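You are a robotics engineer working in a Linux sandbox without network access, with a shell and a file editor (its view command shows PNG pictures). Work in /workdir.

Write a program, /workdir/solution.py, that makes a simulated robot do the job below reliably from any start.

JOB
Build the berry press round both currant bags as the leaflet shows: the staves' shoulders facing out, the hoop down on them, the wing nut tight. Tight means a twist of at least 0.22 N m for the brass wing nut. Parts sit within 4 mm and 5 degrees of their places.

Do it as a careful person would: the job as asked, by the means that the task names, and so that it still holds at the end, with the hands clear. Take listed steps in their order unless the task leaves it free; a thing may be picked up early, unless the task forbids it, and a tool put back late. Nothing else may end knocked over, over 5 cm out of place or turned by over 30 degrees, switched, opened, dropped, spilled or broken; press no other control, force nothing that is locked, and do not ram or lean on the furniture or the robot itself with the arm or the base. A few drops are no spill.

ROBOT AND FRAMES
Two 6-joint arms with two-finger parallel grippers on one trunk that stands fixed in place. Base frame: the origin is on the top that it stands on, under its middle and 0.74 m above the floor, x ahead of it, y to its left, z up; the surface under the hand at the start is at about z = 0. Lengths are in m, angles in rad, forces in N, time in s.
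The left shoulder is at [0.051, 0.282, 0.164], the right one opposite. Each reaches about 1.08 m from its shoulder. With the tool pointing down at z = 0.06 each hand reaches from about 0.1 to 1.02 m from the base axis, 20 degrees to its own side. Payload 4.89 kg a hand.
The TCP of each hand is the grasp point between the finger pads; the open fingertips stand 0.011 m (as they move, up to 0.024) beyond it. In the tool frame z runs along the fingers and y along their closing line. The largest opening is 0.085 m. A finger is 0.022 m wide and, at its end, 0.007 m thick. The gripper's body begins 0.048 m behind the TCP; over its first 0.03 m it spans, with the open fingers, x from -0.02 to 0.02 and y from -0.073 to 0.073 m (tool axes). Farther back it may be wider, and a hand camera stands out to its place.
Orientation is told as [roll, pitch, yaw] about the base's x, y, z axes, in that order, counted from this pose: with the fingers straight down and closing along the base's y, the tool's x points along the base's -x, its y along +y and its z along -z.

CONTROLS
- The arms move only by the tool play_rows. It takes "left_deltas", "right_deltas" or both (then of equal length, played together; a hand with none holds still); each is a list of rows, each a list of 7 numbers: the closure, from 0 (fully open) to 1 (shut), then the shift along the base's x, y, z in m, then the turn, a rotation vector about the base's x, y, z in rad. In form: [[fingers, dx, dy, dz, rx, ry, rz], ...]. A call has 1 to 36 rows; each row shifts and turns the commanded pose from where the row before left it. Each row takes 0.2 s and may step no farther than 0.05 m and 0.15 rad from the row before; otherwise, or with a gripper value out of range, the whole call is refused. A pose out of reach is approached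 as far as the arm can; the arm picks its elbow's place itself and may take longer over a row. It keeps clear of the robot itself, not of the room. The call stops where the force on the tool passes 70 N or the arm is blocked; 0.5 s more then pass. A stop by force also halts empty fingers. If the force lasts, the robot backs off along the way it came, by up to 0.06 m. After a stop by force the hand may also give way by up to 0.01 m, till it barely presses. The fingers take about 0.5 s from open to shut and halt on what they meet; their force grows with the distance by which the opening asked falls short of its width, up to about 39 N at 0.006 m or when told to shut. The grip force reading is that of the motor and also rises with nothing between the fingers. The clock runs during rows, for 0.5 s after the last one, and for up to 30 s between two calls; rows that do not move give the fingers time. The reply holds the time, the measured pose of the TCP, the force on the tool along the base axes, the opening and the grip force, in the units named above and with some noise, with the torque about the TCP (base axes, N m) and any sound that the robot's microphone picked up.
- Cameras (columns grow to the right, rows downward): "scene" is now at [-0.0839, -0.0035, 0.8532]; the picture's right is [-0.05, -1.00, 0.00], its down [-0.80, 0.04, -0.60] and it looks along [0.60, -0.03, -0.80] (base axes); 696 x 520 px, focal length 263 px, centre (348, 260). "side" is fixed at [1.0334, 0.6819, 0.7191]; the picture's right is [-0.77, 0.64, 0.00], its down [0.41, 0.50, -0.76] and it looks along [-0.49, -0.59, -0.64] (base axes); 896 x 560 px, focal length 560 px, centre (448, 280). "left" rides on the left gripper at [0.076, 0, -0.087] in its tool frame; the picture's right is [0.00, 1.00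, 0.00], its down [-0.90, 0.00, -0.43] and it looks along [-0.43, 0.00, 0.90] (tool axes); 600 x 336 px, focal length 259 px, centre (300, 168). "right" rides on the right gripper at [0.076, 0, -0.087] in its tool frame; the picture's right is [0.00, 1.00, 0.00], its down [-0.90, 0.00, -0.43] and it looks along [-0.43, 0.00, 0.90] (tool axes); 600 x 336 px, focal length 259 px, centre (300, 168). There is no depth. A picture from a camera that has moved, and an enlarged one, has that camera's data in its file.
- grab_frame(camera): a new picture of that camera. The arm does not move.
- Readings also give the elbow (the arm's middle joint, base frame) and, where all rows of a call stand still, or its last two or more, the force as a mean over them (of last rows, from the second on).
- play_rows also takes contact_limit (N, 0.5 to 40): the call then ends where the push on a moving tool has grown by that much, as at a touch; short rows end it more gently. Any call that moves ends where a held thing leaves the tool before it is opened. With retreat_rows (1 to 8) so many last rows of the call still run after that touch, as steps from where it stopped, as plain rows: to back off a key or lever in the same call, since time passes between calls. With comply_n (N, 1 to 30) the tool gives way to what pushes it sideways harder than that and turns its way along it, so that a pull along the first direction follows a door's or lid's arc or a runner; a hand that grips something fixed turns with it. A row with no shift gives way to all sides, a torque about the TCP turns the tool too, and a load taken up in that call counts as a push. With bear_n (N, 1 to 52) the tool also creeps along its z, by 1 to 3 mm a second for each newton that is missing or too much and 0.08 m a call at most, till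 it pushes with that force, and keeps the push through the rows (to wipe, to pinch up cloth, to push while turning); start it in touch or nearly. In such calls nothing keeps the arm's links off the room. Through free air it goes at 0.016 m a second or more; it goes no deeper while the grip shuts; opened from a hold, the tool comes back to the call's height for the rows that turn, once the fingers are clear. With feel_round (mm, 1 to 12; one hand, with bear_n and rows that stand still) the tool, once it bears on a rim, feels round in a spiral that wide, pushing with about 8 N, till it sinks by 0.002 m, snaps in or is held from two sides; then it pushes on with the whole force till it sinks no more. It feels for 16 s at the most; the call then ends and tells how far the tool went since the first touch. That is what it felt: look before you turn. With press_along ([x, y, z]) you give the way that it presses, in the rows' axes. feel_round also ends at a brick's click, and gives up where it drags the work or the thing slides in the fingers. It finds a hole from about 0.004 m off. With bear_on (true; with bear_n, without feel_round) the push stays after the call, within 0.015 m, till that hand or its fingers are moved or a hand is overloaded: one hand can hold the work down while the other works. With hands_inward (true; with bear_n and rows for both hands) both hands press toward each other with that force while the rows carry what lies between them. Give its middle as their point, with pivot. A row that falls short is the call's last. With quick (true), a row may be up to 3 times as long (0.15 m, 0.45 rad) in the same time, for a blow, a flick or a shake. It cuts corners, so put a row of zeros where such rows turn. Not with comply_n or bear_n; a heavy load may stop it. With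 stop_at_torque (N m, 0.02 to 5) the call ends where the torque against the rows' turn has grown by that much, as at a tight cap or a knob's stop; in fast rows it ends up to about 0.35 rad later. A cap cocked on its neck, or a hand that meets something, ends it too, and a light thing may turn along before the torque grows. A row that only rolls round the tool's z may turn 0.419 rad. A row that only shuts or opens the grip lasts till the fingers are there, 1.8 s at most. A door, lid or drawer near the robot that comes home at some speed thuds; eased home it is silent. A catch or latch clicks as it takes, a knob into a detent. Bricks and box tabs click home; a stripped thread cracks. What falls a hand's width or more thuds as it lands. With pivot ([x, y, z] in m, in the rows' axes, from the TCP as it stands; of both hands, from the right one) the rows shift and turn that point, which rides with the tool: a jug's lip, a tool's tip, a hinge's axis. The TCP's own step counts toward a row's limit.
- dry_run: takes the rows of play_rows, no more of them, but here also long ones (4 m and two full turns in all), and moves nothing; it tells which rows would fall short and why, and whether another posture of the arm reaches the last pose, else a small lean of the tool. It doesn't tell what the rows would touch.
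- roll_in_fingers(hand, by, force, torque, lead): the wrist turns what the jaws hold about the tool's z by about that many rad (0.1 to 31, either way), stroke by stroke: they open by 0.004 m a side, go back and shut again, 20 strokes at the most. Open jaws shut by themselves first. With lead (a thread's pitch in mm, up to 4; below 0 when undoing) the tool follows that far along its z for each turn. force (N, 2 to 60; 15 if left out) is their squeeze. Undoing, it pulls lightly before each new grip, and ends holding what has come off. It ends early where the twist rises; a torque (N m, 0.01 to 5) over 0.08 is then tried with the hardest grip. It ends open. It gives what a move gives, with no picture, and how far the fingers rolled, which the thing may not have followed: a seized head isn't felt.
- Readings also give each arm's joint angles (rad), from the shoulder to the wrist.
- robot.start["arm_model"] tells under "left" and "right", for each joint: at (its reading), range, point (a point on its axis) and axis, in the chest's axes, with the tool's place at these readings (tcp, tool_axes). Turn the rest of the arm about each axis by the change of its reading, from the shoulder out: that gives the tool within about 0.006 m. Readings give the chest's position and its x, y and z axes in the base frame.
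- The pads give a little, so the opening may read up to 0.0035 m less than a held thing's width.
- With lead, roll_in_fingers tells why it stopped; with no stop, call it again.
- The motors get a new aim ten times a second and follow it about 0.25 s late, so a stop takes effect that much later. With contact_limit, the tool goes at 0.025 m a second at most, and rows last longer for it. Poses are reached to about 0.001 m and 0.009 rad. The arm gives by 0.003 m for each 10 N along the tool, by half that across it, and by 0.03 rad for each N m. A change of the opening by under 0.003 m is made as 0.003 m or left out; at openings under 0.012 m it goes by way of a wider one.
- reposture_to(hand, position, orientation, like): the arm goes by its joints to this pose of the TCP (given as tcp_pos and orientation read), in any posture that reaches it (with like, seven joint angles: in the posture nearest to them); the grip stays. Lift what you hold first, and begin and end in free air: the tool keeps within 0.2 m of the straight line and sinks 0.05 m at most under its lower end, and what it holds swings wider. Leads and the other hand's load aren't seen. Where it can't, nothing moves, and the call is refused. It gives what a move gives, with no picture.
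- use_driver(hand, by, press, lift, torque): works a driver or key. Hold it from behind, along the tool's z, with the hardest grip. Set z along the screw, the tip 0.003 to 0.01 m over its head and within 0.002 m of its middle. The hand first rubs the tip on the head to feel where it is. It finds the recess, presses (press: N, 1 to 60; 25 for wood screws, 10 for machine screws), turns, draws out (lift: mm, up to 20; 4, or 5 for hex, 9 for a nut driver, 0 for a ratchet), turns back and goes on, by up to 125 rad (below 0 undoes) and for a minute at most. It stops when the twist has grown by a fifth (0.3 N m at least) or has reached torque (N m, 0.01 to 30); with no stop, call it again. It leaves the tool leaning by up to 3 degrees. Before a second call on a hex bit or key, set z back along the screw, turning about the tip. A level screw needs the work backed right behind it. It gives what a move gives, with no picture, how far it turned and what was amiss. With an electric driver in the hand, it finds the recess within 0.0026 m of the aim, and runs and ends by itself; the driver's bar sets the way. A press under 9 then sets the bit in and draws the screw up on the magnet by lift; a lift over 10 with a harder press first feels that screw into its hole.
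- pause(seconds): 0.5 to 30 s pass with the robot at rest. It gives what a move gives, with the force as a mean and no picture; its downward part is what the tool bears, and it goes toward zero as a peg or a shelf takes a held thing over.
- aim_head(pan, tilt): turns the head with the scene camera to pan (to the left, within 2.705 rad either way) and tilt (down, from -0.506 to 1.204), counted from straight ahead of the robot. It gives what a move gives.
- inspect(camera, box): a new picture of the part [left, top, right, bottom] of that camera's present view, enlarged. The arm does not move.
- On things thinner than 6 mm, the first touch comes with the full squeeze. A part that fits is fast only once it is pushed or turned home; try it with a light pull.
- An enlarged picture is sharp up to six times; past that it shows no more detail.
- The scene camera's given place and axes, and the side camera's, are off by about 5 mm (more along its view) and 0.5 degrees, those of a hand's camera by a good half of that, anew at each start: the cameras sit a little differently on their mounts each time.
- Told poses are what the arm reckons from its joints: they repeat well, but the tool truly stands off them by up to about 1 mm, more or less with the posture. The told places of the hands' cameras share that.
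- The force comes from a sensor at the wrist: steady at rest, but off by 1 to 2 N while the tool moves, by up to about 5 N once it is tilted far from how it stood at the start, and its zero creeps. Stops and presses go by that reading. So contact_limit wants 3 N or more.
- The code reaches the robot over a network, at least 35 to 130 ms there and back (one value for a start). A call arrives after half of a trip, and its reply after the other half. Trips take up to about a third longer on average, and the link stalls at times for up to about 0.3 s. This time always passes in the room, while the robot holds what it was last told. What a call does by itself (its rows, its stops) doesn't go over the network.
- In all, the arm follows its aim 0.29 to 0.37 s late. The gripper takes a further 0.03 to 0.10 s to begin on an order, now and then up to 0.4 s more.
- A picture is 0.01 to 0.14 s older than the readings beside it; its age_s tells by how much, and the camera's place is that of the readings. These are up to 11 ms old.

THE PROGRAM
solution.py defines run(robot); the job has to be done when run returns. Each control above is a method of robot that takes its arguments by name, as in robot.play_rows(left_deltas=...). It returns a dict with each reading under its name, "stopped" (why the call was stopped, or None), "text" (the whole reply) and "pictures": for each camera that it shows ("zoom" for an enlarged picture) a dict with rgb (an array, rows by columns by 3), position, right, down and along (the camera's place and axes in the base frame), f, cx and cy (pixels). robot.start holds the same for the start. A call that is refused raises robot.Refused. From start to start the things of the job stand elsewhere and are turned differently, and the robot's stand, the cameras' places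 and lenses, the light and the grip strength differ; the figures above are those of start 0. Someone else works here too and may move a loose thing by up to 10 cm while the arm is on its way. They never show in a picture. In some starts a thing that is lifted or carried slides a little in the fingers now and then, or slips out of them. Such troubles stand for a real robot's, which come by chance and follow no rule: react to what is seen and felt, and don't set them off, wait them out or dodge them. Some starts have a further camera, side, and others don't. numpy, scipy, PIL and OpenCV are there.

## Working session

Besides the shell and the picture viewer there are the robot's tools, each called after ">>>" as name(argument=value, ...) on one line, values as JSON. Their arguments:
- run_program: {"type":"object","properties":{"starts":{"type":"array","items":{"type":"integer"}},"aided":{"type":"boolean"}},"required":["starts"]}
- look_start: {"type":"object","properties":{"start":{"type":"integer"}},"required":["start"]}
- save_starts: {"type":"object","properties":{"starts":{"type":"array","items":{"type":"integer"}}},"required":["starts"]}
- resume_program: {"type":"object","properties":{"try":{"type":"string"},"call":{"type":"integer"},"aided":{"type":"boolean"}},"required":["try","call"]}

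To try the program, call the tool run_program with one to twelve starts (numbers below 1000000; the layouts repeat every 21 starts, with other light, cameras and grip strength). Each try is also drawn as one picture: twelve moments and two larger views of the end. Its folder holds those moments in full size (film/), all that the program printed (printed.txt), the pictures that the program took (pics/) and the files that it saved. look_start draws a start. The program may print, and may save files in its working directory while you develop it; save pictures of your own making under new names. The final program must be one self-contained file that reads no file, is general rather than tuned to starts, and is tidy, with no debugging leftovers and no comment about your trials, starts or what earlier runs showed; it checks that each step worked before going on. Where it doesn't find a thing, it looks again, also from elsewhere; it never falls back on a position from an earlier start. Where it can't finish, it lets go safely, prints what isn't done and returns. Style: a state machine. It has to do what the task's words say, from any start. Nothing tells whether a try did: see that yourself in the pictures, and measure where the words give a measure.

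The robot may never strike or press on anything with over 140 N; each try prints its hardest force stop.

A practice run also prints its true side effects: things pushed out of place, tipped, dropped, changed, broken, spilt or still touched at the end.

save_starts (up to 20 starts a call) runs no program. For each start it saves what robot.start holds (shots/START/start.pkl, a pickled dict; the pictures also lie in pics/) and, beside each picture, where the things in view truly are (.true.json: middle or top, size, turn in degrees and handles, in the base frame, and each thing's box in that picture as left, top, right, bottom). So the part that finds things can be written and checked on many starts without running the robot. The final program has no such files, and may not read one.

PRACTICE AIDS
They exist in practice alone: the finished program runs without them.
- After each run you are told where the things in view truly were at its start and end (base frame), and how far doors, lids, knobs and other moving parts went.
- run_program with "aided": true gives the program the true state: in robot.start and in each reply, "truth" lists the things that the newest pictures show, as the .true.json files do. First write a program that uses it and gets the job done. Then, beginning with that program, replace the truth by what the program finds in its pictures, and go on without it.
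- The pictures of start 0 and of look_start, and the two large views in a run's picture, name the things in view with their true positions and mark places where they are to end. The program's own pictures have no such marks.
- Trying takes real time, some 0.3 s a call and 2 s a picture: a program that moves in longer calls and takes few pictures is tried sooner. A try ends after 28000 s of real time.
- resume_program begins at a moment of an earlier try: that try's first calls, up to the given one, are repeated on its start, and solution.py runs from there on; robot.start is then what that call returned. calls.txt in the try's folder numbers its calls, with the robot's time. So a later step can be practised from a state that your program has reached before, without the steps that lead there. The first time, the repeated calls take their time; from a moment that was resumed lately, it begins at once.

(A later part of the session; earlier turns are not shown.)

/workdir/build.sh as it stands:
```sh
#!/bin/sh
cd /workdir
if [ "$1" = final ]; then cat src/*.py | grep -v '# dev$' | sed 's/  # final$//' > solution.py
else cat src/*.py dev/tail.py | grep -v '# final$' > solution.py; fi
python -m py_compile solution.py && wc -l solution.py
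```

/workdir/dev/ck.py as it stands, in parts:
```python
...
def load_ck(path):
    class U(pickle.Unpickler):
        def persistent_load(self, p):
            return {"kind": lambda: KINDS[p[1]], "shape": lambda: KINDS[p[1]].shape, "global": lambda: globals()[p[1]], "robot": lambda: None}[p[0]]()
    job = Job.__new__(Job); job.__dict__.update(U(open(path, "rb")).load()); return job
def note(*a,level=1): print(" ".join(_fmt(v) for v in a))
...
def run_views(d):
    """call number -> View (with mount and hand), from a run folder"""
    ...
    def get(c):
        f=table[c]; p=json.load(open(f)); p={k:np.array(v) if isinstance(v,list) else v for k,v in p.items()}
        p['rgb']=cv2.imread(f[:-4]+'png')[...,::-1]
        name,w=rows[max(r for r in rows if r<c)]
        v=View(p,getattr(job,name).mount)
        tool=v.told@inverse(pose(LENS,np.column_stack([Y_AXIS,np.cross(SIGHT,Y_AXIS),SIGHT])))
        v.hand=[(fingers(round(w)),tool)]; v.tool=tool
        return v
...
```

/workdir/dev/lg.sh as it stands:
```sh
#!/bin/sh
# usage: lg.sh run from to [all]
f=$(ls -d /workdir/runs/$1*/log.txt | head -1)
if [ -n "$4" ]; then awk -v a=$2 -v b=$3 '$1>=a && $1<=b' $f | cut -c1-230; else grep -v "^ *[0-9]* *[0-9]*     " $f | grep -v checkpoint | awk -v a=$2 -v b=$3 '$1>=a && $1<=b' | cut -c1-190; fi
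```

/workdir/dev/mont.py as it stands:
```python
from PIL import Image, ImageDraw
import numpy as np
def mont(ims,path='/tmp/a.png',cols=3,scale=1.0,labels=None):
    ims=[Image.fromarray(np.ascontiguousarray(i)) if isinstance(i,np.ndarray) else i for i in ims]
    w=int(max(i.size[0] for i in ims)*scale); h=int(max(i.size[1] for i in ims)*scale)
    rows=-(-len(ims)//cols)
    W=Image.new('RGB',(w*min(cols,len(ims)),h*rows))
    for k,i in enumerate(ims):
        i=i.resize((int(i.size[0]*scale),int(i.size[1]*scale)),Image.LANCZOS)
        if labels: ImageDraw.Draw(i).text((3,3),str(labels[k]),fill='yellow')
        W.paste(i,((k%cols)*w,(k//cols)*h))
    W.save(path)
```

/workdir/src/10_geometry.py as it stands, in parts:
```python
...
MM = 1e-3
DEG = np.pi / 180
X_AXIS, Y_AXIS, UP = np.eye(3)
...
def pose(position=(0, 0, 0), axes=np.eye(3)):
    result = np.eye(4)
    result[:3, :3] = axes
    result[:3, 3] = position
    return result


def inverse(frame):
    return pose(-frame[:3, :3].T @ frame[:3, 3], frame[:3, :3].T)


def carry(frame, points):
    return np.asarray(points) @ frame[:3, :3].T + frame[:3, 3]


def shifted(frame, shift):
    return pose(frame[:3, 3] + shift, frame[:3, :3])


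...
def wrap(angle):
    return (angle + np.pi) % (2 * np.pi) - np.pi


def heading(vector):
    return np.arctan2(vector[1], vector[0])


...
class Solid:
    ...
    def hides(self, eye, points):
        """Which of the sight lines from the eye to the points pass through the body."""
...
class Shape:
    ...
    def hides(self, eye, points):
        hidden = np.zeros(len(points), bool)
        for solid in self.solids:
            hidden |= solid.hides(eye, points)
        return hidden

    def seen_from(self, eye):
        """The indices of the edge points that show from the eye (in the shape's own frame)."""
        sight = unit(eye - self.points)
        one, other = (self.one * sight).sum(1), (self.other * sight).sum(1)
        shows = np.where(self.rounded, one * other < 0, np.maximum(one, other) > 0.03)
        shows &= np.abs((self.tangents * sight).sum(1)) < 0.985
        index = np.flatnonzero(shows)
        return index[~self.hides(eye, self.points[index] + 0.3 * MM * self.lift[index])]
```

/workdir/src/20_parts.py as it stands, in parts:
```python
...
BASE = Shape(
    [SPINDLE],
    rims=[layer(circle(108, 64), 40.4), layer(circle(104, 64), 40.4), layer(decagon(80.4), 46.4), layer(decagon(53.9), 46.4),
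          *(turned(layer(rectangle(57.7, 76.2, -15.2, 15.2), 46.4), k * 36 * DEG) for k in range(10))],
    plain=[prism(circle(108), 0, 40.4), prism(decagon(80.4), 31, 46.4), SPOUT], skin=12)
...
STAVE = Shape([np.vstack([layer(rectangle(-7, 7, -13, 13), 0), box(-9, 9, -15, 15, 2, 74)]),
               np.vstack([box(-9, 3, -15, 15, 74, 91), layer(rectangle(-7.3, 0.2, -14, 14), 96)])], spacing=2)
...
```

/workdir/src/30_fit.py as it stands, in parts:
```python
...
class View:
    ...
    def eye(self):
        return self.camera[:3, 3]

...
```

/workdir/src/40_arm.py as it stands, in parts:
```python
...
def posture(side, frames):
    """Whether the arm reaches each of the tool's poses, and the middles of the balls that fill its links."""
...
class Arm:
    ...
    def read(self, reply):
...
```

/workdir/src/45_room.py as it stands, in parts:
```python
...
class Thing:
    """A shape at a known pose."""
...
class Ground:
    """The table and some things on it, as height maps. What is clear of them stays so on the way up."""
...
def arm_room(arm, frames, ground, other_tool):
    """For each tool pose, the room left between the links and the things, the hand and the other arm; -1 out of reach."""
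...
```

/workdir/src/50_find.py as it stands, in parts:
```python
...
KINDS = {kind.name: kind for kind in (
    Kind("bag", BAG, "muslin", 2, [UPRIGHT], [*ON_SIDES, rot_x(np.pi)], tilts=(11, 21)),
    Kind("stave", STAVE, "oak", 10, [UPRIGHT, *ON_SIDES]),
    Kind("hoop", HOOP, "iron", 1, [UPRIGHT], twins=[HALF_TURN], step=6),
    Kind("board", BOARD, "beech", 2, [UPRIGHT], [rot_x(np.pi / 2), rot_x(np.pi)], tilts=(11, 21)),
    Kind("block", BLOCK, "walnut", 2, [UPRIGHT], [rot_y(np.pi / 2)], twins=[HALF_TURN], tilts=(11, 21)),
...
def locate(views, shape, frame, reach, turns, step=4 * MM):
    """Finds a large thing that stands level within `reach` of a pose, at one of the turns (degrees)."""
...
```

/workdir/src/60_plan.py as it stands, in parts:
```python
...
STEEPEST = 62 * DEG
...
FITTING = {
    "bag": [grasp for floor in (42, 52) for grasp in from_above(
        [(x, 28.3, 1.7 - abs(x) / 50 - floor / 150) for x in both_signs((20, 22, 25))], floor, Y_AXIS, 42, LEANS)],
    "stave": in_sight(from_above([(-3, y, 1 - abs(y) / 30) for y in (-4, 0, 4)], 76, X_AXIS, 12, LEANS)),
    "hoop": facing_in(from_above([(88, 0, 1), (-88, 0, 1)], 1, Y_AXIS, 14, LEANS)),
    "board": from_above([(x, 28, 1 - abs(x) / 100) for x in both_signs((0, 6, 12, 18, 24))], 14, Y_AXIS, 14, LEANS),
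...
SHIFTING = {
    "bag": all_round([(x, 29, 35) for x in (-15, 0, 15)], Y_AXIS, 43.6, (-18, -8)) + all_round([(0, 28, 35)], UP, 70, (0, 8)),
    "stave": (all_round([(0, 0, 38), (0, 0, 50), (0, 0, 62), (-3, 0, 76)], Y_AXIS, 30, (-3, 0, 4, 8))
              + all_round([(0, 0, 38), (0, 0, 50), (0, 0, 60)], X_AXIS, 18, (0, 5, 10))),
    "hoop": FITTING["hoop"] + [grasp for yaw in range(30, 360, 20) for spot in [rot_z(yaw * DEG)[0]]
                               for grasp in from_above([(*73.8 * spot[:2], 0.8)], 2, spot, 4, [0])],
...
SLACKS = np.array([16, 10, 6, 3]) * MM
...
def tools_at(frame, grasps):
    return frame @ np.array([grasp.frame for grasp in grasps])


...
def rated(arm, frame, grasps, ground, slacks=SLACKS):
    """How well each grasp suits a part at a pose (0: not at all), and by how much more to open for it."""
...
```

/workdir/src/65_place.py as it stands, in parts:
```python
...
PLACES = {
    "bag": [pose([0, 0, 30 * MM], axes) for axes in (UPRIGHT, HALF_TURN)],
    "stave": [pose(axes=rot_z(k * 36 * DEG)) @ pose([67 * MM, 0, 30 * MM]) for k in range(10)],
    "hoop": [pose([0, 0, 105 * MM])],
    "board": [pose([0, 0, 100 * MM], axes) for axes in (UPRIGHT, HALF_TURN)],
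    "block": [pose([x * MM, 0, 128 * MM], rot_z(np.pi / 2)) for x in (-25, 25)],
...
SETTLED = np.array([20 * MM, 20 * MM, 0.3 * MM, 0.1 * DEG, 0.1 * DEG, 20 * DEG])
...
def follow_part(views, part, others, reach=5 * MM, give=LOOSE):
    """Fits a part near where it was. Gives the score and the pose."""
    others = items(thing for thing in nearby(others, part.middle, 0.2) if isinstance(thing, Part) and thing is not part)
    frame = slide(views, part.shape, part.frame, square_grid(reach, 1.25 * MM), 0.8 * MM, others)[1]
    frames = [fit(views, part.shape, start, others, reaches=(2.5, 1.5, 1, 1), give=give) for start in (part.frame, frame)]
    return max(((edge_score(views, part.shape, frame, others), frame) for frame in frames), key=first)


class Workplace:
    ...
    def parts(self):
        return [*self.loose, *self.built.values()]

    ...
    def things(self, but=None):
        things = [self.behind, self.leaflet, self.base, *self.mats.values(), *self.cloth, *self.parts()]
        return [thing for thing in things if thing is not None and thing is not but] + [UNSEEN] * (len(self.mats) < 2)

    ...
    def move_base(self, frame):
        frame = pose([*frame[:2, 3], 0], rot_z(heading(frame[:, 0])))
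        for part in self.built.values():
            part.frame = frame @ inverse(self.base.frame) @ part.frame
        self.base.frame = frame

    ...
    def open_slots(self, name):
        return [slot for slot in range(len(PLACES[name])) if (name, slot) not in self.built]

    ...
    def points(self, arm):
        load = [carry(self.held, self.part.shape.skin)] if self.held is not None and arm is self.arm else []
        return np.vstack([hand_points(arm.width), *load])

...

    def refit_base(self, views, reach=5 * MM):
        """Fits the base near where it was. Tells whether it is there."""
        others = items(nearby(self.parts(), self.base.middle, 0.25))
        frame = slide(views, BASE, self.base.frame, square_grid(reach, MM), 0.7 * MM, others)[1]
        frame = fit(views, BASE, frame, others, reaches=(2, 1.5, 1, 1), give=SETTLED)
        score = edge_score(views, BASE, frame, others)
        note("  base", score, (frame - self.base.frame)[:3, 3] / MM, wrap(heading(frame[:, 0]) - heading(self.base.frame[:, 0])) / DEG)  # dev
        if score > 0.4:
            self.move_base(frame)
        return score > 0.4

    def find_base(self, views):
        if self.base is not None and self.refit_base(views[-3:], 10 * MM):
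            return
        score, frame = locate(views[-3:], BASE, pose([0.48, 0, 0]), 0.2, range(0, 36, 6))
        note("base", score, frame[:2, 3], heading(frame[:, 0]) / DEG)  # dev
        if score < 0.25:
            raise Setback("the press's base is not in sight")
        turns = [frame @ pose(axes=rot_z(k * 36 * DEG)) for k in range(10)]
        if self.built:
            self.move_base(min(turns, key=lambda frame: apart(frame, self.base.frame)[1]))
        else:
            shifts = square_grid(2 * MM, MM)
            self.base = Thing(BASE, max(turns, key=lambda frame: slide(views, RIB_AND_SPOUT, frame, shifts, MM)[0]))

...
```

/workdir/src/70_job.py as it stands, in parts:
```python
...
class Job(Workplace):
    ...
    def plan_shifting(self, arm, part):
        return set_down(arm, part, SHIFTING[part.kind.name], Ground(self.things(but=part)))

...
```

```bash
cd /workdir; python - <<'EOF'
def sub(path, old, new, count=1):
    s = open(path).read()
    assert s.count(old) >= 1, (path, old)
    open(path, 'w').write(s.replace(old, new, count))
def between(path, start, end, new):
    s = open(path).read()
    a = s.index(start); b = s.index(end, a)
    open(path, 'w').write(s[:a] + new + s[b:])
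sub('src/10_geometry.py', '''        return index[~self.hides(eye, self.points[index] + 0.3 * MM * self.lift[index])]
''', '''        return index[~self.hides(eye, self.points[index] + 0.3 * MM * self.lift[index])]


class Group:
    """Several (shape, pose) whose edges are fitted as one."""

    def __init__(self, members):
        self.members, self.middle = members, members[0][0].middle
        self.points = np.vstack([carry(frame, shape.points) for shape, frame in members])
        self.tangents = np.vstack([shape.tangents @ frame[:3, :3].T for shape, frame in members])
        self.offsets = np.cumsum([0] + [len(shape.points) for shape, _ in members])

    def seen_from(self, eye):
        return np.concatenate([offset + shape.seen_from(carry(inverse(frame), eye))
                               for offset, (shape, frame) in zip(self.offsets, self.members)])
''')
between('src/65_place.py', '''    def refit_base(''', '''        note("  base", score''', '''    def basket(self):
        """The base with the staves that stand in it."""
        return Group([(BASE, np.eye(4)), *((STAVE, PLACES[name][slot]) for name, slot in self.built if name == "stave")])

    def refit_base(self, views, reach=5 * MM):
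        """Fits the base near where it was. Tells whether it is there."""
        score, frame = follow_part(views, Thing(self.basket(), self.base.frame), self.parts(), reach, SETTLED)
''')
sub('src/65_place.py', '''locate(views[-3:], BASE, pose([0.48, 0, 0]), 0.2, range(0, 36, 6))''', '''locate(views[-3:], self.basket(), pose([0.48, 0, 0]), 0.2, range(0, 360 if self.built else 36, 6))''')
EOF
./build.sh
cat > dev/t1.py <<'EOF'
exec(open('/workdir/dev/ck.py').read())
for d in ('017_start0','017_start3'):
  d='/workdir/runs/'+d; get=run_views(d); cks=sorted(glob.glob(d+'/ck*.pkl')); ref=load_ck(cks[1]).base.frame
  for c in sorted(int(os.path.basename(f)[1:5]) for f in glob.glob(d+'/o*_base.jpg')):
    job=load_ck([f for f in cks if int(os.path.basename(f)[2:6])<c][-1]); old=job.base.frame; job.move_base(ref)
    t=time.time(); score, f = follow_part([get(c)], Thing(job.basket(), job.base.frame), job.parts(), 5*MM, SETTLED)
    note(c,len(job.built),score,(f-ref)[:3,3]/MM,wrap(heading(f[:,0])-heading(ref[:,0]))/DEG,'old',(old-ref)[:2,3]/MM,wrap(heading(old[:,0])-heading(ref[:,0]))/DEG,'t',time.time()-t)
EOF
python dev/t1.py
```

```text
2090 solution.py
106 0 0.486 [0.105 0.545 -0.072] -0.00261 old [0.4 1] 0.196 t 0.1
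115 0 0.889 [-0 -0.002 0.23] 0.000214 old [0.4 1] 0.196 t 0.0971
130 1 0.822 [-0.514 0.033 0.074] 0.0209 old [0 0] 0 t 0.0943
139 1 0.831 [-0.122 -0.315 0.074] 0.0283 old [0 0] 0 t 0.101
153 2 0.84 [0.3 0.9 -0.4] 0.0275 old [-0.115 -0.315] 0.017 t 0.0937
162 2 0.761 [-0.163 0.582 -0.226] 0.00974 old [-0.115 -0.315] 0.017 t 0.101
176 3 0.851 [0.8 0.7 -0.5] 0.0455 old [-0.16 0.587] 0.0072 t 0.0669
185 3 0.773 [0.159 0.719 -0.43] 0.0563 old [-0.16 0.587] 0.0072 t 0.0685
199 4 0.84 [-0.645 0.449 0.266] -0.0369 old [0.16 0.714] 0.00176 t 0.0724
208 4 0.843 [-0.589 0.198 0.232] 0.00754 old [0.16 0.714] 0.00176 t 0.0738
222 5 0.789 [-0.405 0.605 -0.01] 0.0704 old [-0.631 0.213] 0.0394 t 0.0744
231 5 0.788 [-0.406 0.227 -0.094] 0.2 old [-0.631 0.213] 0.0394 t 0.0736
245 6 0.756 [-0.419 0.278 -0.015] 0.106 old [-0.402 0.154] 0.0366 t 0.0804
254 6 0.777 [-0.596 -0.072 -0.056] 0.122 old [-0.402 0.154] 0.0366 t 0.0831
268 7 0.815 [0.8 0.2 -0.1] -0.0956 old [-0.548 -0.136] 0.00618 t 0.086
277 7 0.756 [0.9 0.7 -0.3] 0.00451 old [-0.548 -0.136] 0.00618 t 0.123
292 8 0.747 [-0.296 -0.621 0.308] 0.0607 old [0.9 0.8] -0.0527 t 0.092
301 8 0.76 [-0.189 -0.682 0.29] 0.0122 old [0.9 0.8] -0.0527 t 0.0937
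316 9 0.78 [1 -0.4 0.1] -0.0118 old [-0.17 -0.613] -0.008 t 0.0878
325 9 0.755 [1.2 0 0.1] 0.0557 old [-0.17 -0.613] -0.008 t 0.0919
340 10 0.753 [0.097 -0.323 0.17] 0.06 old [1.2 0] -0.105 t 0.0967
350 10 0.756 [0.708 -0.745 0.312] 0.109 old [1.2 0] -0.105 t 0.0987
365 11 0.762 [0.59 -0.645 0.058] 0.0922 old [0.631 -0.709] -0.0305 t 0.0974
374 11 0.768 [0.9 -0.5 0.2] 0.139 old [0.631 -0.709] -0.0305 t 0.103
389 12 0.702 [0.1 0.8 0.1] 0.203 old [1 -0.5] 0.0673 t 0.13
398 12 0.758 [0.402 0.761 0.382] 0.196 old [1 -0.5] 0.0673 t 0.143
412 13 0.518 [0.424 0.742 0.343] 0.0794 old [0.323 0.766] 0.17 t 0.132
421 13 0.727 [0.374 0.73 0.232] 0.186 old [0.323 0.766] 0.17 t 0.166
435 14 0.751 [0.4 1 0.7] 0.216 old [0.468 0.692] 0.158 t 0.107
444 14 0.771 [0.239 0.59 0.651] 0.224 old [0.468 0.692] 0.158 t 0.117
459 15 0.704 [0.1 1.1 0.3] 0.328 old [0.2 0.8] 0.215 t 0.131
468 15 0.746 [0.3 1 0.3] 0.273 old [0.2 0.8] 0.215 t 0.171
484 16 0.692 [0.369 0.648 0.042] 0.223 old [0.4 1] 0.209 t 0.136
493 16 0.737 [0.413 0.747 0.157] 0.337 old [0.4 1] 0.209 t 0.131
509 17 0.729 [-0.122 0.335 0.265] 0.171 old [0.514 0.724] 0.142 t 0.168
516 17 0.717 [0.051 0.527 0.304] 0.152 old [0.514 0.724] 0.142 t 0.125
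576 17 0.725 [-0.11 0.43 0.313] 0.152 old [-3.5 2.7] 0.702 t 0.12
586 17 0.748 [-0.328 0.199 0.272] 0.139 old [-3.5 2.7] 0.702 t 0.165
602 18 0.734 [0.3 1.1 0.2] 0.266 old [-0.367 0.088] 0.0104 t 0.126
105 0 0.515 [-0.476 0.559 -0.352] 0.0159 old [1.3 -0.7] 0.402 t 0.0628
114 0 0.882 [0.002 -0.002 -0.296] -0.00181 old [1.3 -0.7] 0.402 t 0.0645
153 1 0.568 [0.103 -0.053 -0.29] 0.0171 old [0 0] 0 t 0.0665
162 1 0.903 [0.111 -0.562 -0.255] 0.0454 old [0 0] 0 t 0.066
176 2 0.846 [0.2 1.6 -0.4] 0.0507 old [0.11 -0.559] 0.0455 t 0.0615
186 2 0.738 [-0.5 1.4 -0.5] 0.0385 old [0.11 -0.559] 0.0455 t 0.0627
203 3 0.839 [-1 -0.4 0.1] -0.0636 old [-0.5 1.4] 0.0564 t 0.0655
212 3 0.847 [-0.584 -0.593 -0.153] -0.15 old [-0.5 1.4] 0.0564 t 0.0635
230 4 0.826 [1.8 1.1 -0.4] -0.0519 old [-0.621 -0.609] 0.00483 t 0.0707
239 4 0.763 [1.5 1.4 -0.6] -0.136 old [-0.621 -0.609] 0.00483 t 0.0762
253 5 0.787 [-0.7 1 -0.6] 0.0102 old [1.5 1.5] 0.045 t 0.0747
262 5 0.788 [-0.9 0.7 -0.6] -0.119 old [1.5 1.5] 0.045 t 0.0744
277 6 0.815 [2.2 0.3 -0.2] -0.145 old [-0.8 0.7] 0.0326 t 0.0833
286 6 0.78 [2 -0 -0.2] -0.0873 old [-0.8 0.7] 0.0326 t 0.0792
300 7 0.808 [1.7 0 0.1] -0.0784 old [2 -0.1] -0.0162 t 0.0769
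309 7 0.795 [2.1 0.3 -0.1] -0.138 old [2 -0.1] -0.0162 t 0.0819
326 8 0.748 [0.2 1.8 0.3] -0.0634 old [2.1 0.3] -0.00914 t 0.0883
335 8 0.75 [-0.2 1.3 -0] -0.062 old [2.1 0.3] -0.00914 t 0.0881
349 9 0.699 [-0.9 0.4 -0.5] 0.089 old [-0.2 1.3] 0.0108 t 0.0955
358 9 0.696 [-0.609 0.115 -0.518] 0.135 old [-0.2 1.3] 0.0108 t 0.0942
442 10 0.751 [0.8 -1 -0.3] 0.071 old [-0.622 -0.026] 0.0322 t 0.0919
451 10 0.727 [1.4 -1.1 -0.3] -0.00544 old [-0.622 -0.026] 0.0322 t 0.0971
487 11 0.749 [0 -1.1 -0.2] -0.0494 old [1.5 -1.1] 0.0145 t 0.102
496 11 0.783 [0.6 -1.2 -0.3] -0.0314 old [1.5 -1.1] 0.0145 t 0.108
511 12 0.693 [1.2 -0.5 0.1] 0.233 old [0.8 -1.2] -0.0528 t 0.096
520 12 0.757 [1.2 -0.7 -0] 0.222 old [0.8 -1.2] -0.0528 t 0.1
535 13 0.67 [1.3 -0.3 -0.1] 0.326 old [1.1 -0.8] 0.362 t 0.132
544 13 0.749 [1.2 -0.7 -0.1] 0.287 old [1.1 -0.8] 0.362 t 0.126
558 14 0.748 [1.9 -0.6 0] 0.398 old [1.2 -0.7] 0.486 t 0.102
567 14 0.772 [1.6 -0.8 0.2] 0.289 old [1.2 -0.7] 0.486 t 0.114
582 15 0.721 [1.3 -0.6 -0.1] 0.257 old [1.6 -0.8] -2 t 0.13
591 15 0.741 [1.5 -0.6 -0.2] 0.36 old [1.6 -0.8] -2 t 0.134
605 16 0.725 [1 -0.6 -0.2] 0.158 old [1.5 -0.6] 0.548 t 0.128
614 16 0.759 [1.2 -0.5 -0.2] 0.234 old [1.5 -0.6] 0.548 t 0.127
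629 17 0.686 [-0.164 0.637 -0.109] 0.0195 old [1.3 -0.5] 0.282 t 0.127
639 17 0.729 [-0.232 0.275 -0.257] 0.0192 old [1.3 -0.5] 0.282 t 0.128
654 18 0.762 [1.1 -0.5 -0.2] 0.345 old [-0.248 0.259] 0.37 t 0.121
```

```bash
cd /workdir; dev/lg.sh 017_start13 0 2100 | grep "==\|!!\|no route\|stock" | head -40; dev/lg.sh 017_start13 560 640 ; echo; dev/lg.sh 017_start14 0 600 | grep -v "  base\|audit\|again" | tail -90
```

```text
  41    34 no route right [0.55 0.029 0.279]
  41    67 stock right missing {'hoop': 1, 'board': 2, 'block': 2, 'nut': 1}
  79   114 stock left missing {}
  79   117 == bag 1 right [0.546 -0.111 0.044] merit 0.903 16 10 t 71.2
 103   149 == bag 0 right [0.581 -0.363 0.042] merit 0.453 16 3 t 172.1
 126   175 == stave 0 right [0.469 -0.05 0.048] merit 0.918 16 10 t 220.7
 149   201 == stave 9 right [0.346 -0.092 0.049] merit 0.792 16 10 t 262.7
 173   230 == stave 1 right [0.467 -0.149 0.057] merit 0.792 16 10 t 308.9
 196   256 == stave 8 right [0.402 -0.149 0.057] merit 0.792 16 10 t 352.5
 220   284 == stave 2 right [0.347 -0.154 0.049] merit 0.792 16 10 t 398.6
 243   309 == stave 7 right [0.434 -0.21 0.057] merit 0.792 16 10 t 441.8
 267   338 == stave 3 right [0.595 -0.277 0.056] merit 0.792 16 10 t 489.6
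 290   366 == stave None right [0.363 -0.026 0.013] merit 0.76 16 10 t 532.3
 312   390 == stave None right [0.328 -0.232 0.01] merit 0.912 16 10 t 575.0
 333   417 == stave None right [0.53 -0.286 0.018] merit 0.76 16 10 t 618.5
 354   436 == stave 4 right [0.515 -0.3 0.056] merit 0.792 16 10 t 655.8
 384   471 == stave None right [0.575 -0.419 0.01] merit 0.839 16 10 t 714.5
 405   494 == stave 5 right [0.515 -0.3 0.057] merit 0.881 16 10 t 754.7
 429   520 == stave None right [0.442 -0.435 0.01] merit 0.561 10 10 t 801.5
 451   548 == stave None right [0.53 -0.285 0.018] merit 0.912 16 10 t 846.3
 472   567 == stave None right [0.53 -0.285 0.018] merit 0.912 16 10 t 879.1
 493   586 == stave None right [0.531 -0.285 0.018] merit 0.912 16 10 t 910.8
 514   605 == stave None right [0.529 -0.286 0.017] merit 0.912 16 10 t 943.7
 535   623 == stave None right [0.53 -0.285 0.018] merit 0.912 16 10 t 975.6
 556   642 == stave None right [0.53 -0.285 0.018] merit 0.912 16 10 t 1008.0
 577   662 == stave None right [0.531 -0.284 0.018] merit 0.912 16 10 t 1040.6
 598   682 == stave None right [0.53 -0.285 0.018] merit 0.912 16 10 t 1073.6
 619   701 == stave None right [0.531 -0.285 0.018] merit 0.912 16 10 t 1106.0
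 640   721 == stave None right [0.53 -0.285 0.018] merit 0.912 16 10 t 1138.5
 661   743 == stave None right [0.53 -0.285 0.018] merit 0.912 16 10 t 1171.2
 682   764 == stave None right [0.53 -0.285 0.018] merit 0.912 16 10 t 1204.7
 703   786 == stave None right [0.53 -0.286 0.018] merit 0.912 16 10 t 1237.1
 724   805 == stave None right [0.53 -0.285 0.018] merit 0.912 16 10 t 1269.4
 745   823 == stave None right [0.53 -0.285 0.018] merit 0.912 16 10 t 1302.2
 766   841 == stave None right [0.53 -0.285 0.017] merit 0.912 16 10 t 1334.7
 787   860 == stave None right [0.531 -0.285 0.018] merit 0.912 16 10 t 1367.0
 808   879 == stave None right [0.53 -0.285 0.018] merit 0.912 16 10 t 1399.5
 829   897 == stave None right [0.53 -0.285 0.018] merit 0.912 16 10 t 1431.6
 850   914 == stave None right [0.53 -0.285 0.018] merit 0.912 16 10 t 1464.4
 871   931 == stave None right [0.53 -0.285 0.018] merit 0.912 16 10 t 1497.0
 562   646   seen 0.878 [-0.133 -0.024 0.049] 0.142 tilt 90 z 8.78
 565   648   gripped -0.1 27.9 [-0.1 1.5 1.8]
 568   652   in hand 0.871 0.822 [-0.165 0.396 0.047] [0.227 0.209 0.22] 29.9
 571   656   lowered [0.458 0.613 0.795] [-0.2 1.1 2.1] [-0.11 -0.02 -0.01] True
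 577   659   seen 0.874 [0.049 0.154 0.498] 0.712 tilt 89.8 z 8.29
 577   662 == stave None right [0.531 -0.284 0.018] merit 0.912 16 10 t 1040.6
 580   664   seen 0.851 [-0.016 0.226 0.074] 0.159 tilt 89.8 z 8.31
 583   666   seen 0.881 [-0.074 -0.022 0.138] 0.149 tilt 89.8 z 8.46
 586   668   gripped -0.1 27.6 [0.3 1.1 1.2]
 589   672   in hand 0.865 0.812 [-0.058 0.604 0.188] [0.188 0.228 -0.284] 29.9
 592   676   lowered [0.301 -0.542 0.614] [0 0.7 1.9] [-0.06 0.01 0] True
 598   679   seen 0.902 [-0.2 0.2 0.9] 0.602 tilt 89.9 z 8.85
 598   682 == stave None right [0.53 -0.285 0.018] merit 0.912 16 10 t 1073.6
 601   684   seen 0.826 [0.161 0.135 0.048] 0.155 tilt 90 z 8.91
 604   686   seen 0.875 [0.031 -0.108 -0.134] 0.219 tilt 90 z 8.74
 607   688   gripped -0.1 27.6 [-0.4 1.7 1]
 610   691   in hand 0.868 0.824 [0.365 -0.012 0.067] [0.189 0.165 -0.324] 29.9
 613   695   lowered [-0.02 0.258 0.798] [0.1 1 2.6] [-0.12 0.01 -0.01] True
 619   698   seen 0.898 [0.6 -0.4 1] 0.462 tilt 90 z 8.94
 619   701 == stave None right [0.531 -0.285 0.018] merit 0.912 16 10 t 1106.0
 622   703   seen 0.847 [0.163 0.459 0.003] 0.191 tilt 90 z 8.92
 625   705   seen 0.856 [-0.081 -0.189 -0.413] 0.347 tilt 89.9 z 8.36
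 628   707   gripped -0.1 27.9 [-0.4 0.9 1.5]
 631   710   in hand 0.867 0.816 [0.427 -0.372 -0.104] [0.483 0.127 -0.097] 29.9
 634   714   lowered [0.1 0.2 1] [-0.4 1.1 1.6] [-0.15 -0.05 0] True
 640   717   seen 0.884 [0.273 -0.207 0.473] 0.552 tilt 89.8 z 8.28
 640   721 == stave None right [0.53 -0.285 0.018] merit 0.912 16 10 t 1138.5

 203   277   lowered [0.069 0.243 0.413] [-0.2 0.3 0.7] [-0.03 -0.03 -0.02] True
 210   283   seen 0.806 [0.25 -0.149 0.442] 0.183 tilt 0.116 z 30.4
 210   283   misfit 0.526 0.176
 210   284 == stave 8 right [0.467 -0.25 0.056] merit 0.955 16 10 t 392.0
 213   287   seen 0.854 [0.6 1.4 -0] 0.727 tilt 0.447 z 8.36
 216   288   seen 0.885 [0.023 0.066 -0.237] 0.0695 tilt 0.429 z 8.13
 219   291   gripped 0.1 21.6 [0 0.1 0.5]
 222   296   in hand 0.843 0.79 [0.195 -0.091 0.1] [-0.505 0.079 -0.273] 12.1
 226   302   lowered [-0.015 -0.067 0.221] [0.1 0.5 0.9] [-0.06 0.01 -0.01] True
 233   307   seen 0.806 [0.285 0.391 0.405] 0.642 tilt 0.204 z 30.4
 233   307   misfit 0.73 0.637
 233   308 == stave 2 right [0.547 -0.288 0.056] merit 0.955 16 10 t 433.2
 236   310   seen 0.87 [0.5 1.1 -0] 0.666 tilt 0.258 z 8.2
 239   312   seen 0.904 [-0.104 -0.289 0.494] 0.142 tilt 0.118 z 8.73
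 242   315   gripped 0.1 22 [0.1 0.6 0]
 245   320   in hand 0.837 0.784 [-0.043 0.028 0.111] [0.396 0.154 0.416] 12.1
 249   328   lowered [0.084 -0.193 0.492] [0 0.7 0.8] [-0.07 0.02 -0.03] True
 256   332   seen 0.84 [0.204 0.782 0.217] 0.413 tilt 0.295 z 30.1
 256   332   misfit 1.29 0.418
 256   333 == stave 7 right [0.467 -0.306 0.057] merit 0.955 16 10 t 471.9
 259   337   seen 0.757 [-0.404 0.061 0.031] 0.329 tilt 0.227 z 8.81
 262   339   seen 0.808 [0.278 0.622 0.388] 0.253 tilt 0.212 z 9.19
 265   341   gripped 0.1 22.7 [-0.8 -0.2 1.1]
 268   346   in hand 0.884 0.836 [-0.256 -0.19 0.309] [-0.06 0.047 0.171] 12.1
 272   353   lowered [-0.1 -0.1 1.1] [-0.6 -0.5 1.4] [0.05 -0.05 0.01] True
 279   358   seen 0.771 [-0.17 -0.318 0.316] 0.186 tilt 0.181 z 30.3
 279   358   misfit 0.879 0.224
 279   359 == stave 3 right [0.351 -0.32 0.049] merit 0.955 16 10 t 513.4
 283   365   seen 0.837 [-0.1 1.6 -0] 0.124 tilt 0.174 z 0.602
 286   367   seen 0.881 [0.075 -0.16 0.139] 0.142 tilt 0.139 z 0.733
 289   369   gripped 0.1 21.4 [0.3 0.5 1.2]
 292   374   in hand 0.878 0.824 [0.037 -0.42 0.272] [-0.027 0.106 0.456] 12.1
 296   381   lowered [-0.305 0.264 0.288] [0.1 0.4 0.9] [-0.08 -0.03 -0.02] True
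 303   386   seen 0.775 [-0.5 1 -0.5] 0.252 tilt 0.128 z 29.5
 303   386   misfit 1.02 0.252
 303   387 == stave 6 right [0.505 -0.464 0.049] merit 0.955 16 10 t 560.1
 307   392   seen 0.87 [-0.9 0.9 -0] 0.328 tilt 0.221 z 0.851
 310   393   seen 0.894 [-0.203 0.136 -0.557] 0.135 tilt 0.148 z 0.314
 313   396   gripped 0.1 21.5 [-0.1 0 0.8]
 315   401 !! Setback the right arm did not arrive: stopped in row 26 (right hand): the held thing left the tool; the commanded pose is now the measured one
 343   426 stock right missing {}
 343   430 == stave None right [0.567 -0.532 0.01] merit 0.839 16 10 t 609.5
 346   437   seen 0.884 [-0.764 -0.453 -0.036] 0.0603 tilt 89.8 z 0.891
 349   438   seen 0.889 [0.077 0.564 -0.792] 0.116 tilt 89.9 z 0.17
 352   441   gripped 0.1 22.3 [-0.8 0.8 0.4]
 354   445 !! Setback the right arm did not arrive: stopped in row 21 (right hand): the held thing left the tool; the commanded pose is now the measured one
 382   467 stock right missing {}
 382   469 == stave None right [0.58 -0.189 0.017] merit 0.76 16 10 t 663.7
 385   475   seen 0.879 [-0.4 1.1 0.1] 0.378 tilt 90.3 z 7.73
 388   477   seen 0.906 [0.201 -0.107 0.185] 0.221 tilt 90.3 z 7.96
 391   479   gripped 0.1 21.4 [0.3 0.5 0.9]
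 395   486   in hand 0.883 0.831 [1 -0.3 0] [0.385 0.49 -0.045] 30.1
 398   489   lowered [0.408 -0.631 0.296] [0.3 0.6 1.9] [-0.11 -0.1 0.05] True
 404   493   seen 0.923 [0.172 -0.121 0.43] 0.202 tilt 0.0627 z 8.29
 404   495 == stave 6 right [0.515 -0.271 0.056] merit 0.955 16 10 t 713.3
 407   498   seen 0.799 [-0.168 -0.739 0.024] 0.27 tilt 0.192 z 8.28
 410   500   seen 0.842 [0.055 0.186 0.04] 0.0506 tilt 0.207 z 8.32
 413   502   gripped 0.1 22.1 [-0.4 -0.1 0.8]
 416   507   in hand 0.804 0.828 [1.1 0.3 3.3] [0.476 -0.214 0.128] 12.1
 420   514   lowered [0.104 0.091 0.109] [-0.6 -0.1 1.1] [-0.04 -0.02 0.03] True
 427   518   seen 0.757 [0.111 0.067 0.71] 0.256 tilt 0.17 z 30.7
 427   518   misfit 0.916 0.227
 427   520 == stave None right [0.555 -0.386 0.017] merit 0.839 16 10 t 753.8
 430   524   seen 0.795 [-0.412 0.316 0.042] 0.327 tilt 89.9 z 8.19
 433   526   seen 0.536 [0.038 -0.007 0.235] 0.238 tilt 89.8 z 8.43
 436   528   gripped -30 13 [0.2 0.2 0.6]
 436   528 !! Setback the fingers did not close on the stave
 464   553 stock right missing {}
 464   555 == stave None right [0.544 -0.319 0.018] merit 0.839 16 10 t 793.6
 467   560   seen 0.785 [0.234 0.296 0.02] 0.426 tilt 89.8 z 8.24
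 470   562   seen 0.806 [-0.247 0.053 -0.321] 0.162 tilt 89.9 z 8.03
 473   564   gripped 0.1 21.4 [-0.3 0.9 3.6]
 476   571   in hand 0.801 0.76 [-0.36 -0.232 0.711] [0.247 -0.028 0.293] 30.1
 479   574   lowered [0.387 0.48 0.223] [-0.5 1.9 0.9] [-0.11 -0.05 -0.21] True
 485   577   seen 0.934 [-0.012 -0.501 0.352] 0.291 tilt 0.214 z 8.26
 485   578 == stave 4 right [0.516 -0.3 0.056] merit 0.955 16 10 t 839.0
 488   581   seen 0.897 [-0.6 -1.7 0] 0.516 tilt 0.0259 z 8.32
 491   583   seen 0.901 [-0.296 0.447 0.518] 0.22 tilt 0.113 z 8.82
 494   585   gripped 0.1 21.4 [-1.3 -0.1 0.7]
 497   592   in hand 0.867 0.817 [-0.1 -0.5 0.9] [-0.153 0.205 0.188] 12.1
 501   600   lowered [0.5 0.9 0.1] [-0.2 0.2 1.3] [-0.06 -0.03 0] True
 508   604   seen 0.801 [-0.321 0.223 -0.127] 0.0525 tilt 0.0468 z 29.9
 508   604   misfit 1.12 0.0671
 508   605 !! Setback no stave can be reached
 535   627 stock right missing {}
 535   628 !! Setback no stave can be reached
 560   649 stock right missing {}
 560   649 !! Setback no stave can be reached
 585   670 stock right missing {}
 585   671 !! Setback no stave can be reached
```

```bash
cd /workdir; cat > dev/why.py <<'EOF'
exec(open('/workdir/dev/ck.py').read())
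def why(job, arm, frame, grasps, ground, slacks=SLACKS):
    tools = tools_at(frame, grasps)
    index = np.flatnonzero((-tools[:, 2, 2] > np.cos(STEEPEST)) & (np.abs(tools[:, 2, 1]) < 0.65)); out=[len(grasps),len(index)]
    for lift in (0, 0.05, 0.11):
        if len(index):
            lifted = np.array([shifted(tool, lift * UP) for tool in tools[index]])
            out.append(f"reach {posture(arm.side,lifted)[0].sum()}")
            index = index[arm_room(arm, lifted, ground, arm.other.parking) > 0]; out.append(len(index))
    m,s=rated(arm,frame,grasps,ground,slacks); out.append(f"hand {(m>0).sum()} best {m.max():.2f}")
    return out
if __name__=='__main__':
  d=glob.glob('/workdir/runs/'+sys.argv[1])[0]; cks=sorted(glob.glob(d+'/ck*.pkl'))
  job=load_ck([f for f in cks if int(os.path.basename(f)[2:6])<=int(sys.argv[2])][-1])
  name=next(n for n in KINDS if job.open_slots(n))
  for part in job.loose:
    if part.kind.name!=name: continue
    note(name,part.middle,'axes',part.frame[:3,:3].T)
    g=Ground(job.things(but=part))
    for arm in (job.left,job.right):
        print(arm.name,'fit',why(job,arm,part.frame,FITTING[name],g),'shift',why(job,arm,part.frame,SHIFTING[name],g))
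        t=time.time(); tr=job.plan_shifting(arm,part); print('   ',tr and (tr.merit,tr.goal.round(2)),time.time()-t)
  for c in job.cloth: note('cloth',c.shape.corners.min(0),c.shape.corners.max(0))
EOF
python dev/why.py 017_start14 510; python dev/why.py 017_start2 1100;  python dev/why.py 017_start13 600; ls runs/017_start14/*stock* runs/017_start2/*stock* | tail -40 | head -30
```

```text
stave [0.313 -0.43 0.01] axes [-0 0 1 -0.1 1 -0 -1 -0.1 -0]
left fit [78, 0, 'hand 0 best 0.00'] shift [1200, 288, 'reach 184', 0, 'hand 0 best 0.00']
    None 0.04151320457458496
right fit [78, 0, 'hand 0 best 0.00'] shift [1200, 288, 'reach 128', 128, 'reach 128', 128, 'reach 128', 128, 'hand 0 best 0.00']
    None 0.09867238998413086
cloth [0.236 -0.568 -0.01] [0.248 -0.528 0.032]
cloth [0.248 -0.644 -0.01] [0.26 -0.572 0.04]
cloth [0.248 -0.58 -0.01] [0.26 -0.524 0.036]
cloth [0.26 -0.68 -0.01] [0.272 -0.52 0.068]
cloth [0.272 -0.688 -0.01] [0.284 -0.508 0.068]
cloth [0.284 -0.696 -0.01] [0.296 -0.492 0.068]
cloth [0.296 -0.7 -0.01] [0.308 -0.472 0.068]
cloth [0.308 -0.7 -0.01] [0.32 -0.464 0.068]
cloth [0.32 -0.7 -0.01] [0.332 -0.464 0.068]
cloth [0.332 -0.692 -0.01] [0.344 -0.464 0.068]
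cloth [0.344 -0.68 -0.01] [0.356 -0.464 0.068]
cloth [0.356 -0.672 -0.01] [0.368 -0.464 0.068]
cloth [0.368 -0.664 -0.01] [0.38 -0.472 0.068]
cloth [0.38 -0.652 -0.01] [0.392 -0.496 0.068]
cloth [0.392 -0.636 -0.01] [0.404 -0.512 0.068]
cloth [0.404 -0.572 -0.01] [0.416 -0.516 0.068]
cloth [0.416 -0.568 -0.01] [0.424 -0.532 0.04]
board [0.626 0.504 0.019] axes [0.8 0.6 -0.1 -0.7 0.7 -0.1 0 0.2 1]
left fit [234, 234, 'reach 207', 2, 'reach 2', 2, 'reach 2', 2, 'hand 2 best 1.14'] shift [480, 128, 'reach 80', 0, 'hand 0 best 0.00']
    None 0.022315263748168945
right fit [234, 234, 'reach 0', 0, 'hand 0 best 0.00'] shift [480, 128, 'reach 2', 0, 'hand 0 best 0.00']
    None 0.029222965240478516
cloth [0.24 -0.516 -0.01] [0.248 -0.48 0.024]
cloth [0.248 -0.592 -0.01] [0.26 -0.472 0.036]
cloth [0.26 -0.62 -0.01] [0.272 -0.464 0.064]
cloth [0.264 -0.008 -0.01] [0.272 0.108 0.032]
cloth [0.272 -0.632 -0.01] [0.284 -0.46 0.068]
cloth [0.272 -0.044 -0.01] [0.284 0.108 0.068]
cloth [0.284 -0.64 -0.01] [0.296 -0.44 0.068]
cloth [0.284 -0.056 -0.01] [0.296 0.112 0.068]
cloth [0.296 -0.644 -0.01] [0.308 -0.42 0.068]
cloth [0.296 -0.056 -0.01] [0.308 0.116 0.068]
cloth [0.308 -0.644 -0.01] [0.32 -0.412 0.068]
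cloth [0.308 -0.004 -0.01] [0.316 0.116 0.068]
cloth [0.32 -0.64 -0.01] [0.332 -0.412 0.068]
cloth [0.332 -0.636 -0.01] [0.344 -0.412 0.068]
cloth [0.344 -0.628 -0.01] [0.356 -0.412 0.068]
cloth [0.356 -0.62 -0.01] [0.368 -0.416 0.068]
cloth [0.368 -0.612 -0.01] [0.38 -0.42 0.068]
cloth [0.38 -0.6 -0.01] [0.392 -0.428 0.068]
cloth [0.392 -0.584 -0.01] [0.404 -0.46 0.068]
cloth [0.404 -0.524 -0.01] [0.416 -0.464 0.064]
cloth [0.416 -0.52 -0.01] [0.424 -0.48 0.044]
cloth [0.692 -0.084 -0.01] [0.704 -0.024 0.064]
cloth [0.704 -0.084 -0.01] [0.716 -0.024 0.064]
stave [0.53 -0.285 0.018] axes [0 0 -1 -0 1 0 1 0 0]
left fit [78, 0, 'hand 0 best 0.00'] shift [1200, 288, 'reach 184', 94, 'reach 94', 94, 'reach 94', 94, 'hand 58 best 1.14']
    (np.float64(0.8812112875657765), array([[ 0.  ,  0.  ,  1.  ,  0.48],
       [ 0.  ,  1.  ,  0.  ,  0.48],
       [-1.  ,  0.  ,  0.  ,  0.02],
       [ 0.  ,  0.  ,  0.  ,  1.  ]])) 1.4988136291503906
right fit [78, 0, 'hand 0 best 0.00'] shift [1200, 288, 'reach 112', 50, 'reach 50', 50, 'reach 50', 50, 'hand 41 best 1.14']
    (np.float64(0.9121403400793104), array([[ 0.  ,  0.  ,  1.  ,  0.48],
       [ 0.  ,  1.  ,  0.  , -0.28],
       [-1.  ,  0.  ,  0.  ,  0.02],
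       [ 0.  ,  0.  ,  0.  ,  1.  ]])) 1.3361108303070068
cloth [0.24 -0.464 -0.01] [0.248 -0.428 0.024]
cloth [0.248 -0.54 -0.01] [0.26 -0.48 0.032]
cloth [0.248 -0.472 -0.01] [0.26 -0.424 0.036]
cloth [0.26 -0.568 -0.01] [0.272 -0.416 0.064]
cloth [0.272 -0.576 -0.01] [0.284 -0.412 0.068]
cloth [0.284 -0.584 -0.01] [0.296 -0.392 0.068]
cloth [0.296 -0.588 -0.01] [0.308 -0.372 0.068]
cloth [0.308 -0.588 -0.01] [0.32 -0.364 0.068]
cloth [0.32 -0.588 -0.01] [0.332 -0.364 0.068]
cloth [0.332 -0.584 -0.01] [0.344 -0.364 0.068]
cloth [0.344 -0.576 -0.01] [0.356 -0.364 0.068]
cloth [0.356 -0.568 -0.01] [0.368 -0.364 0.068]
cloth [0.368 -0.564 -0.01] [0.38 -0.372 0.068]
cloth [0.38 -0.552 -0.01] [0.392 -0.408 0.068]
cloth [0.392 -0.54 -0.01] [0.404 -0.416 0.068]
cloth [0.404 -0.476 -0.01] [0.416 -0.416 0.056]
cloth [0.684 -0.088 -0.01] [0.692 -0.036 0.068]
cloth [0.692 -0.088 -0.01] [0.704 -0.008 0.068]
cloth [0.696 0.068 -0.01] [0.704 0.124 0.068]
cloth [0.704 -0.088 -0.01] [0.716 -0.008 0.064]
cloth [0.704 0.068 -0.01] [0.716 0.124 0.068]
runs/017_start14/o0760_stock.jpg
runs/017_start14/o0785_stock.jpg
runs/017_start14/o0810_stock.jpg
runs/017_start14/o0835_stock.jpg
runs/017_start14/o0860_stock.jpg
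runs/017_start14/o0885_stock.jpg
runs/017_start14/o0910_stock.jpg
runs/017_start14/o0935_stock.jpg
runs/017_start14/o0960_stock.jpg
runs/017_start14/o0985_stock.jpg
runs/017_start14/o1010_stock.jpg
runs/017_start14/o1035_stock.jpg
runs/017_start14/o1060_stock.jpg
runs/017_start2/o0043_stock.jpg
runs/017_start2/o0079_stock.jpg
runs/017_start2/o0429_stock.jpg
runs/017_start2/o0615_stock.jpg
runs/017_start2/o0640_stock.jpg
runs/017_start2/o0665_stock.jpg
runs/017_start2/o0690_stock.jpg
runs/017_start2/o0715_stock.jpg
runs/017_start2/o0740_stock.jpg
runs/017_start2/o0765_stock.jpg
runs/017_start2/o0790_stock.jpg
runs/017_start2/o0815_stock.jpg
runs/017_start2/o0840_stock.jpg
runs/017_start2/o0865_stock.jpg
runs/017_start2/o0890_stock.jpg
runs/017_start2/o0915_stock.jpg
runs/017_start2/o0940_stock.jpg
```

```bash
cd /workdir; python - <<'EOF'
import cv2, numpy as np
ims=[cv2.imread('runs/'+f) for f in ('017_start14/o0535_stock.jpg','017_start2/o0615_stock.jpg')]
cv2.imwrite('pics/m.jpg',np.vstack(ims)); print(ims[0].shape)
EOF
dev/lg.sh 017_start2 0 90 | head -30
```

```text
(672, 1200, 3)
  31    19 base 0.688 [0.503 0.031] 13.5
  43    34 mount right 6 [1.6 -2.8 0.5] [0.077 0.066 0.196] 0.849 [0.5 0.033] 85.3
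  43    57 stock right missing {'hoop': 1, 'board': 2, 'block': 2, 'nut': 1}
  69    78   base 0.633 [-0 1 -4.1] -0.00579
  79    88 no route left [0.585 0.102 0.279]
  79    89 mount left 5 [1.9 0.6 -6.8] [-0.086 -0.122 0.216] 0.843 [0.5 0.032] 85.1
  79   101 stock left missing {}
  79   104 == bag 0 right [0.548 -0.181 0.045] merit 0.903 16 10 t 70.8
  83   111   seen 0.888 [0.037 0.102 -0.044] 0.156 tilt 0.85 z 9.88
  86   113   seen 0.788 [-0.4 0.1 -1.2] 0.454 tilt 0.727 z 8.75
  89   115   gripped -0.5 42.2 [0.7 -1.3 1.4]
```

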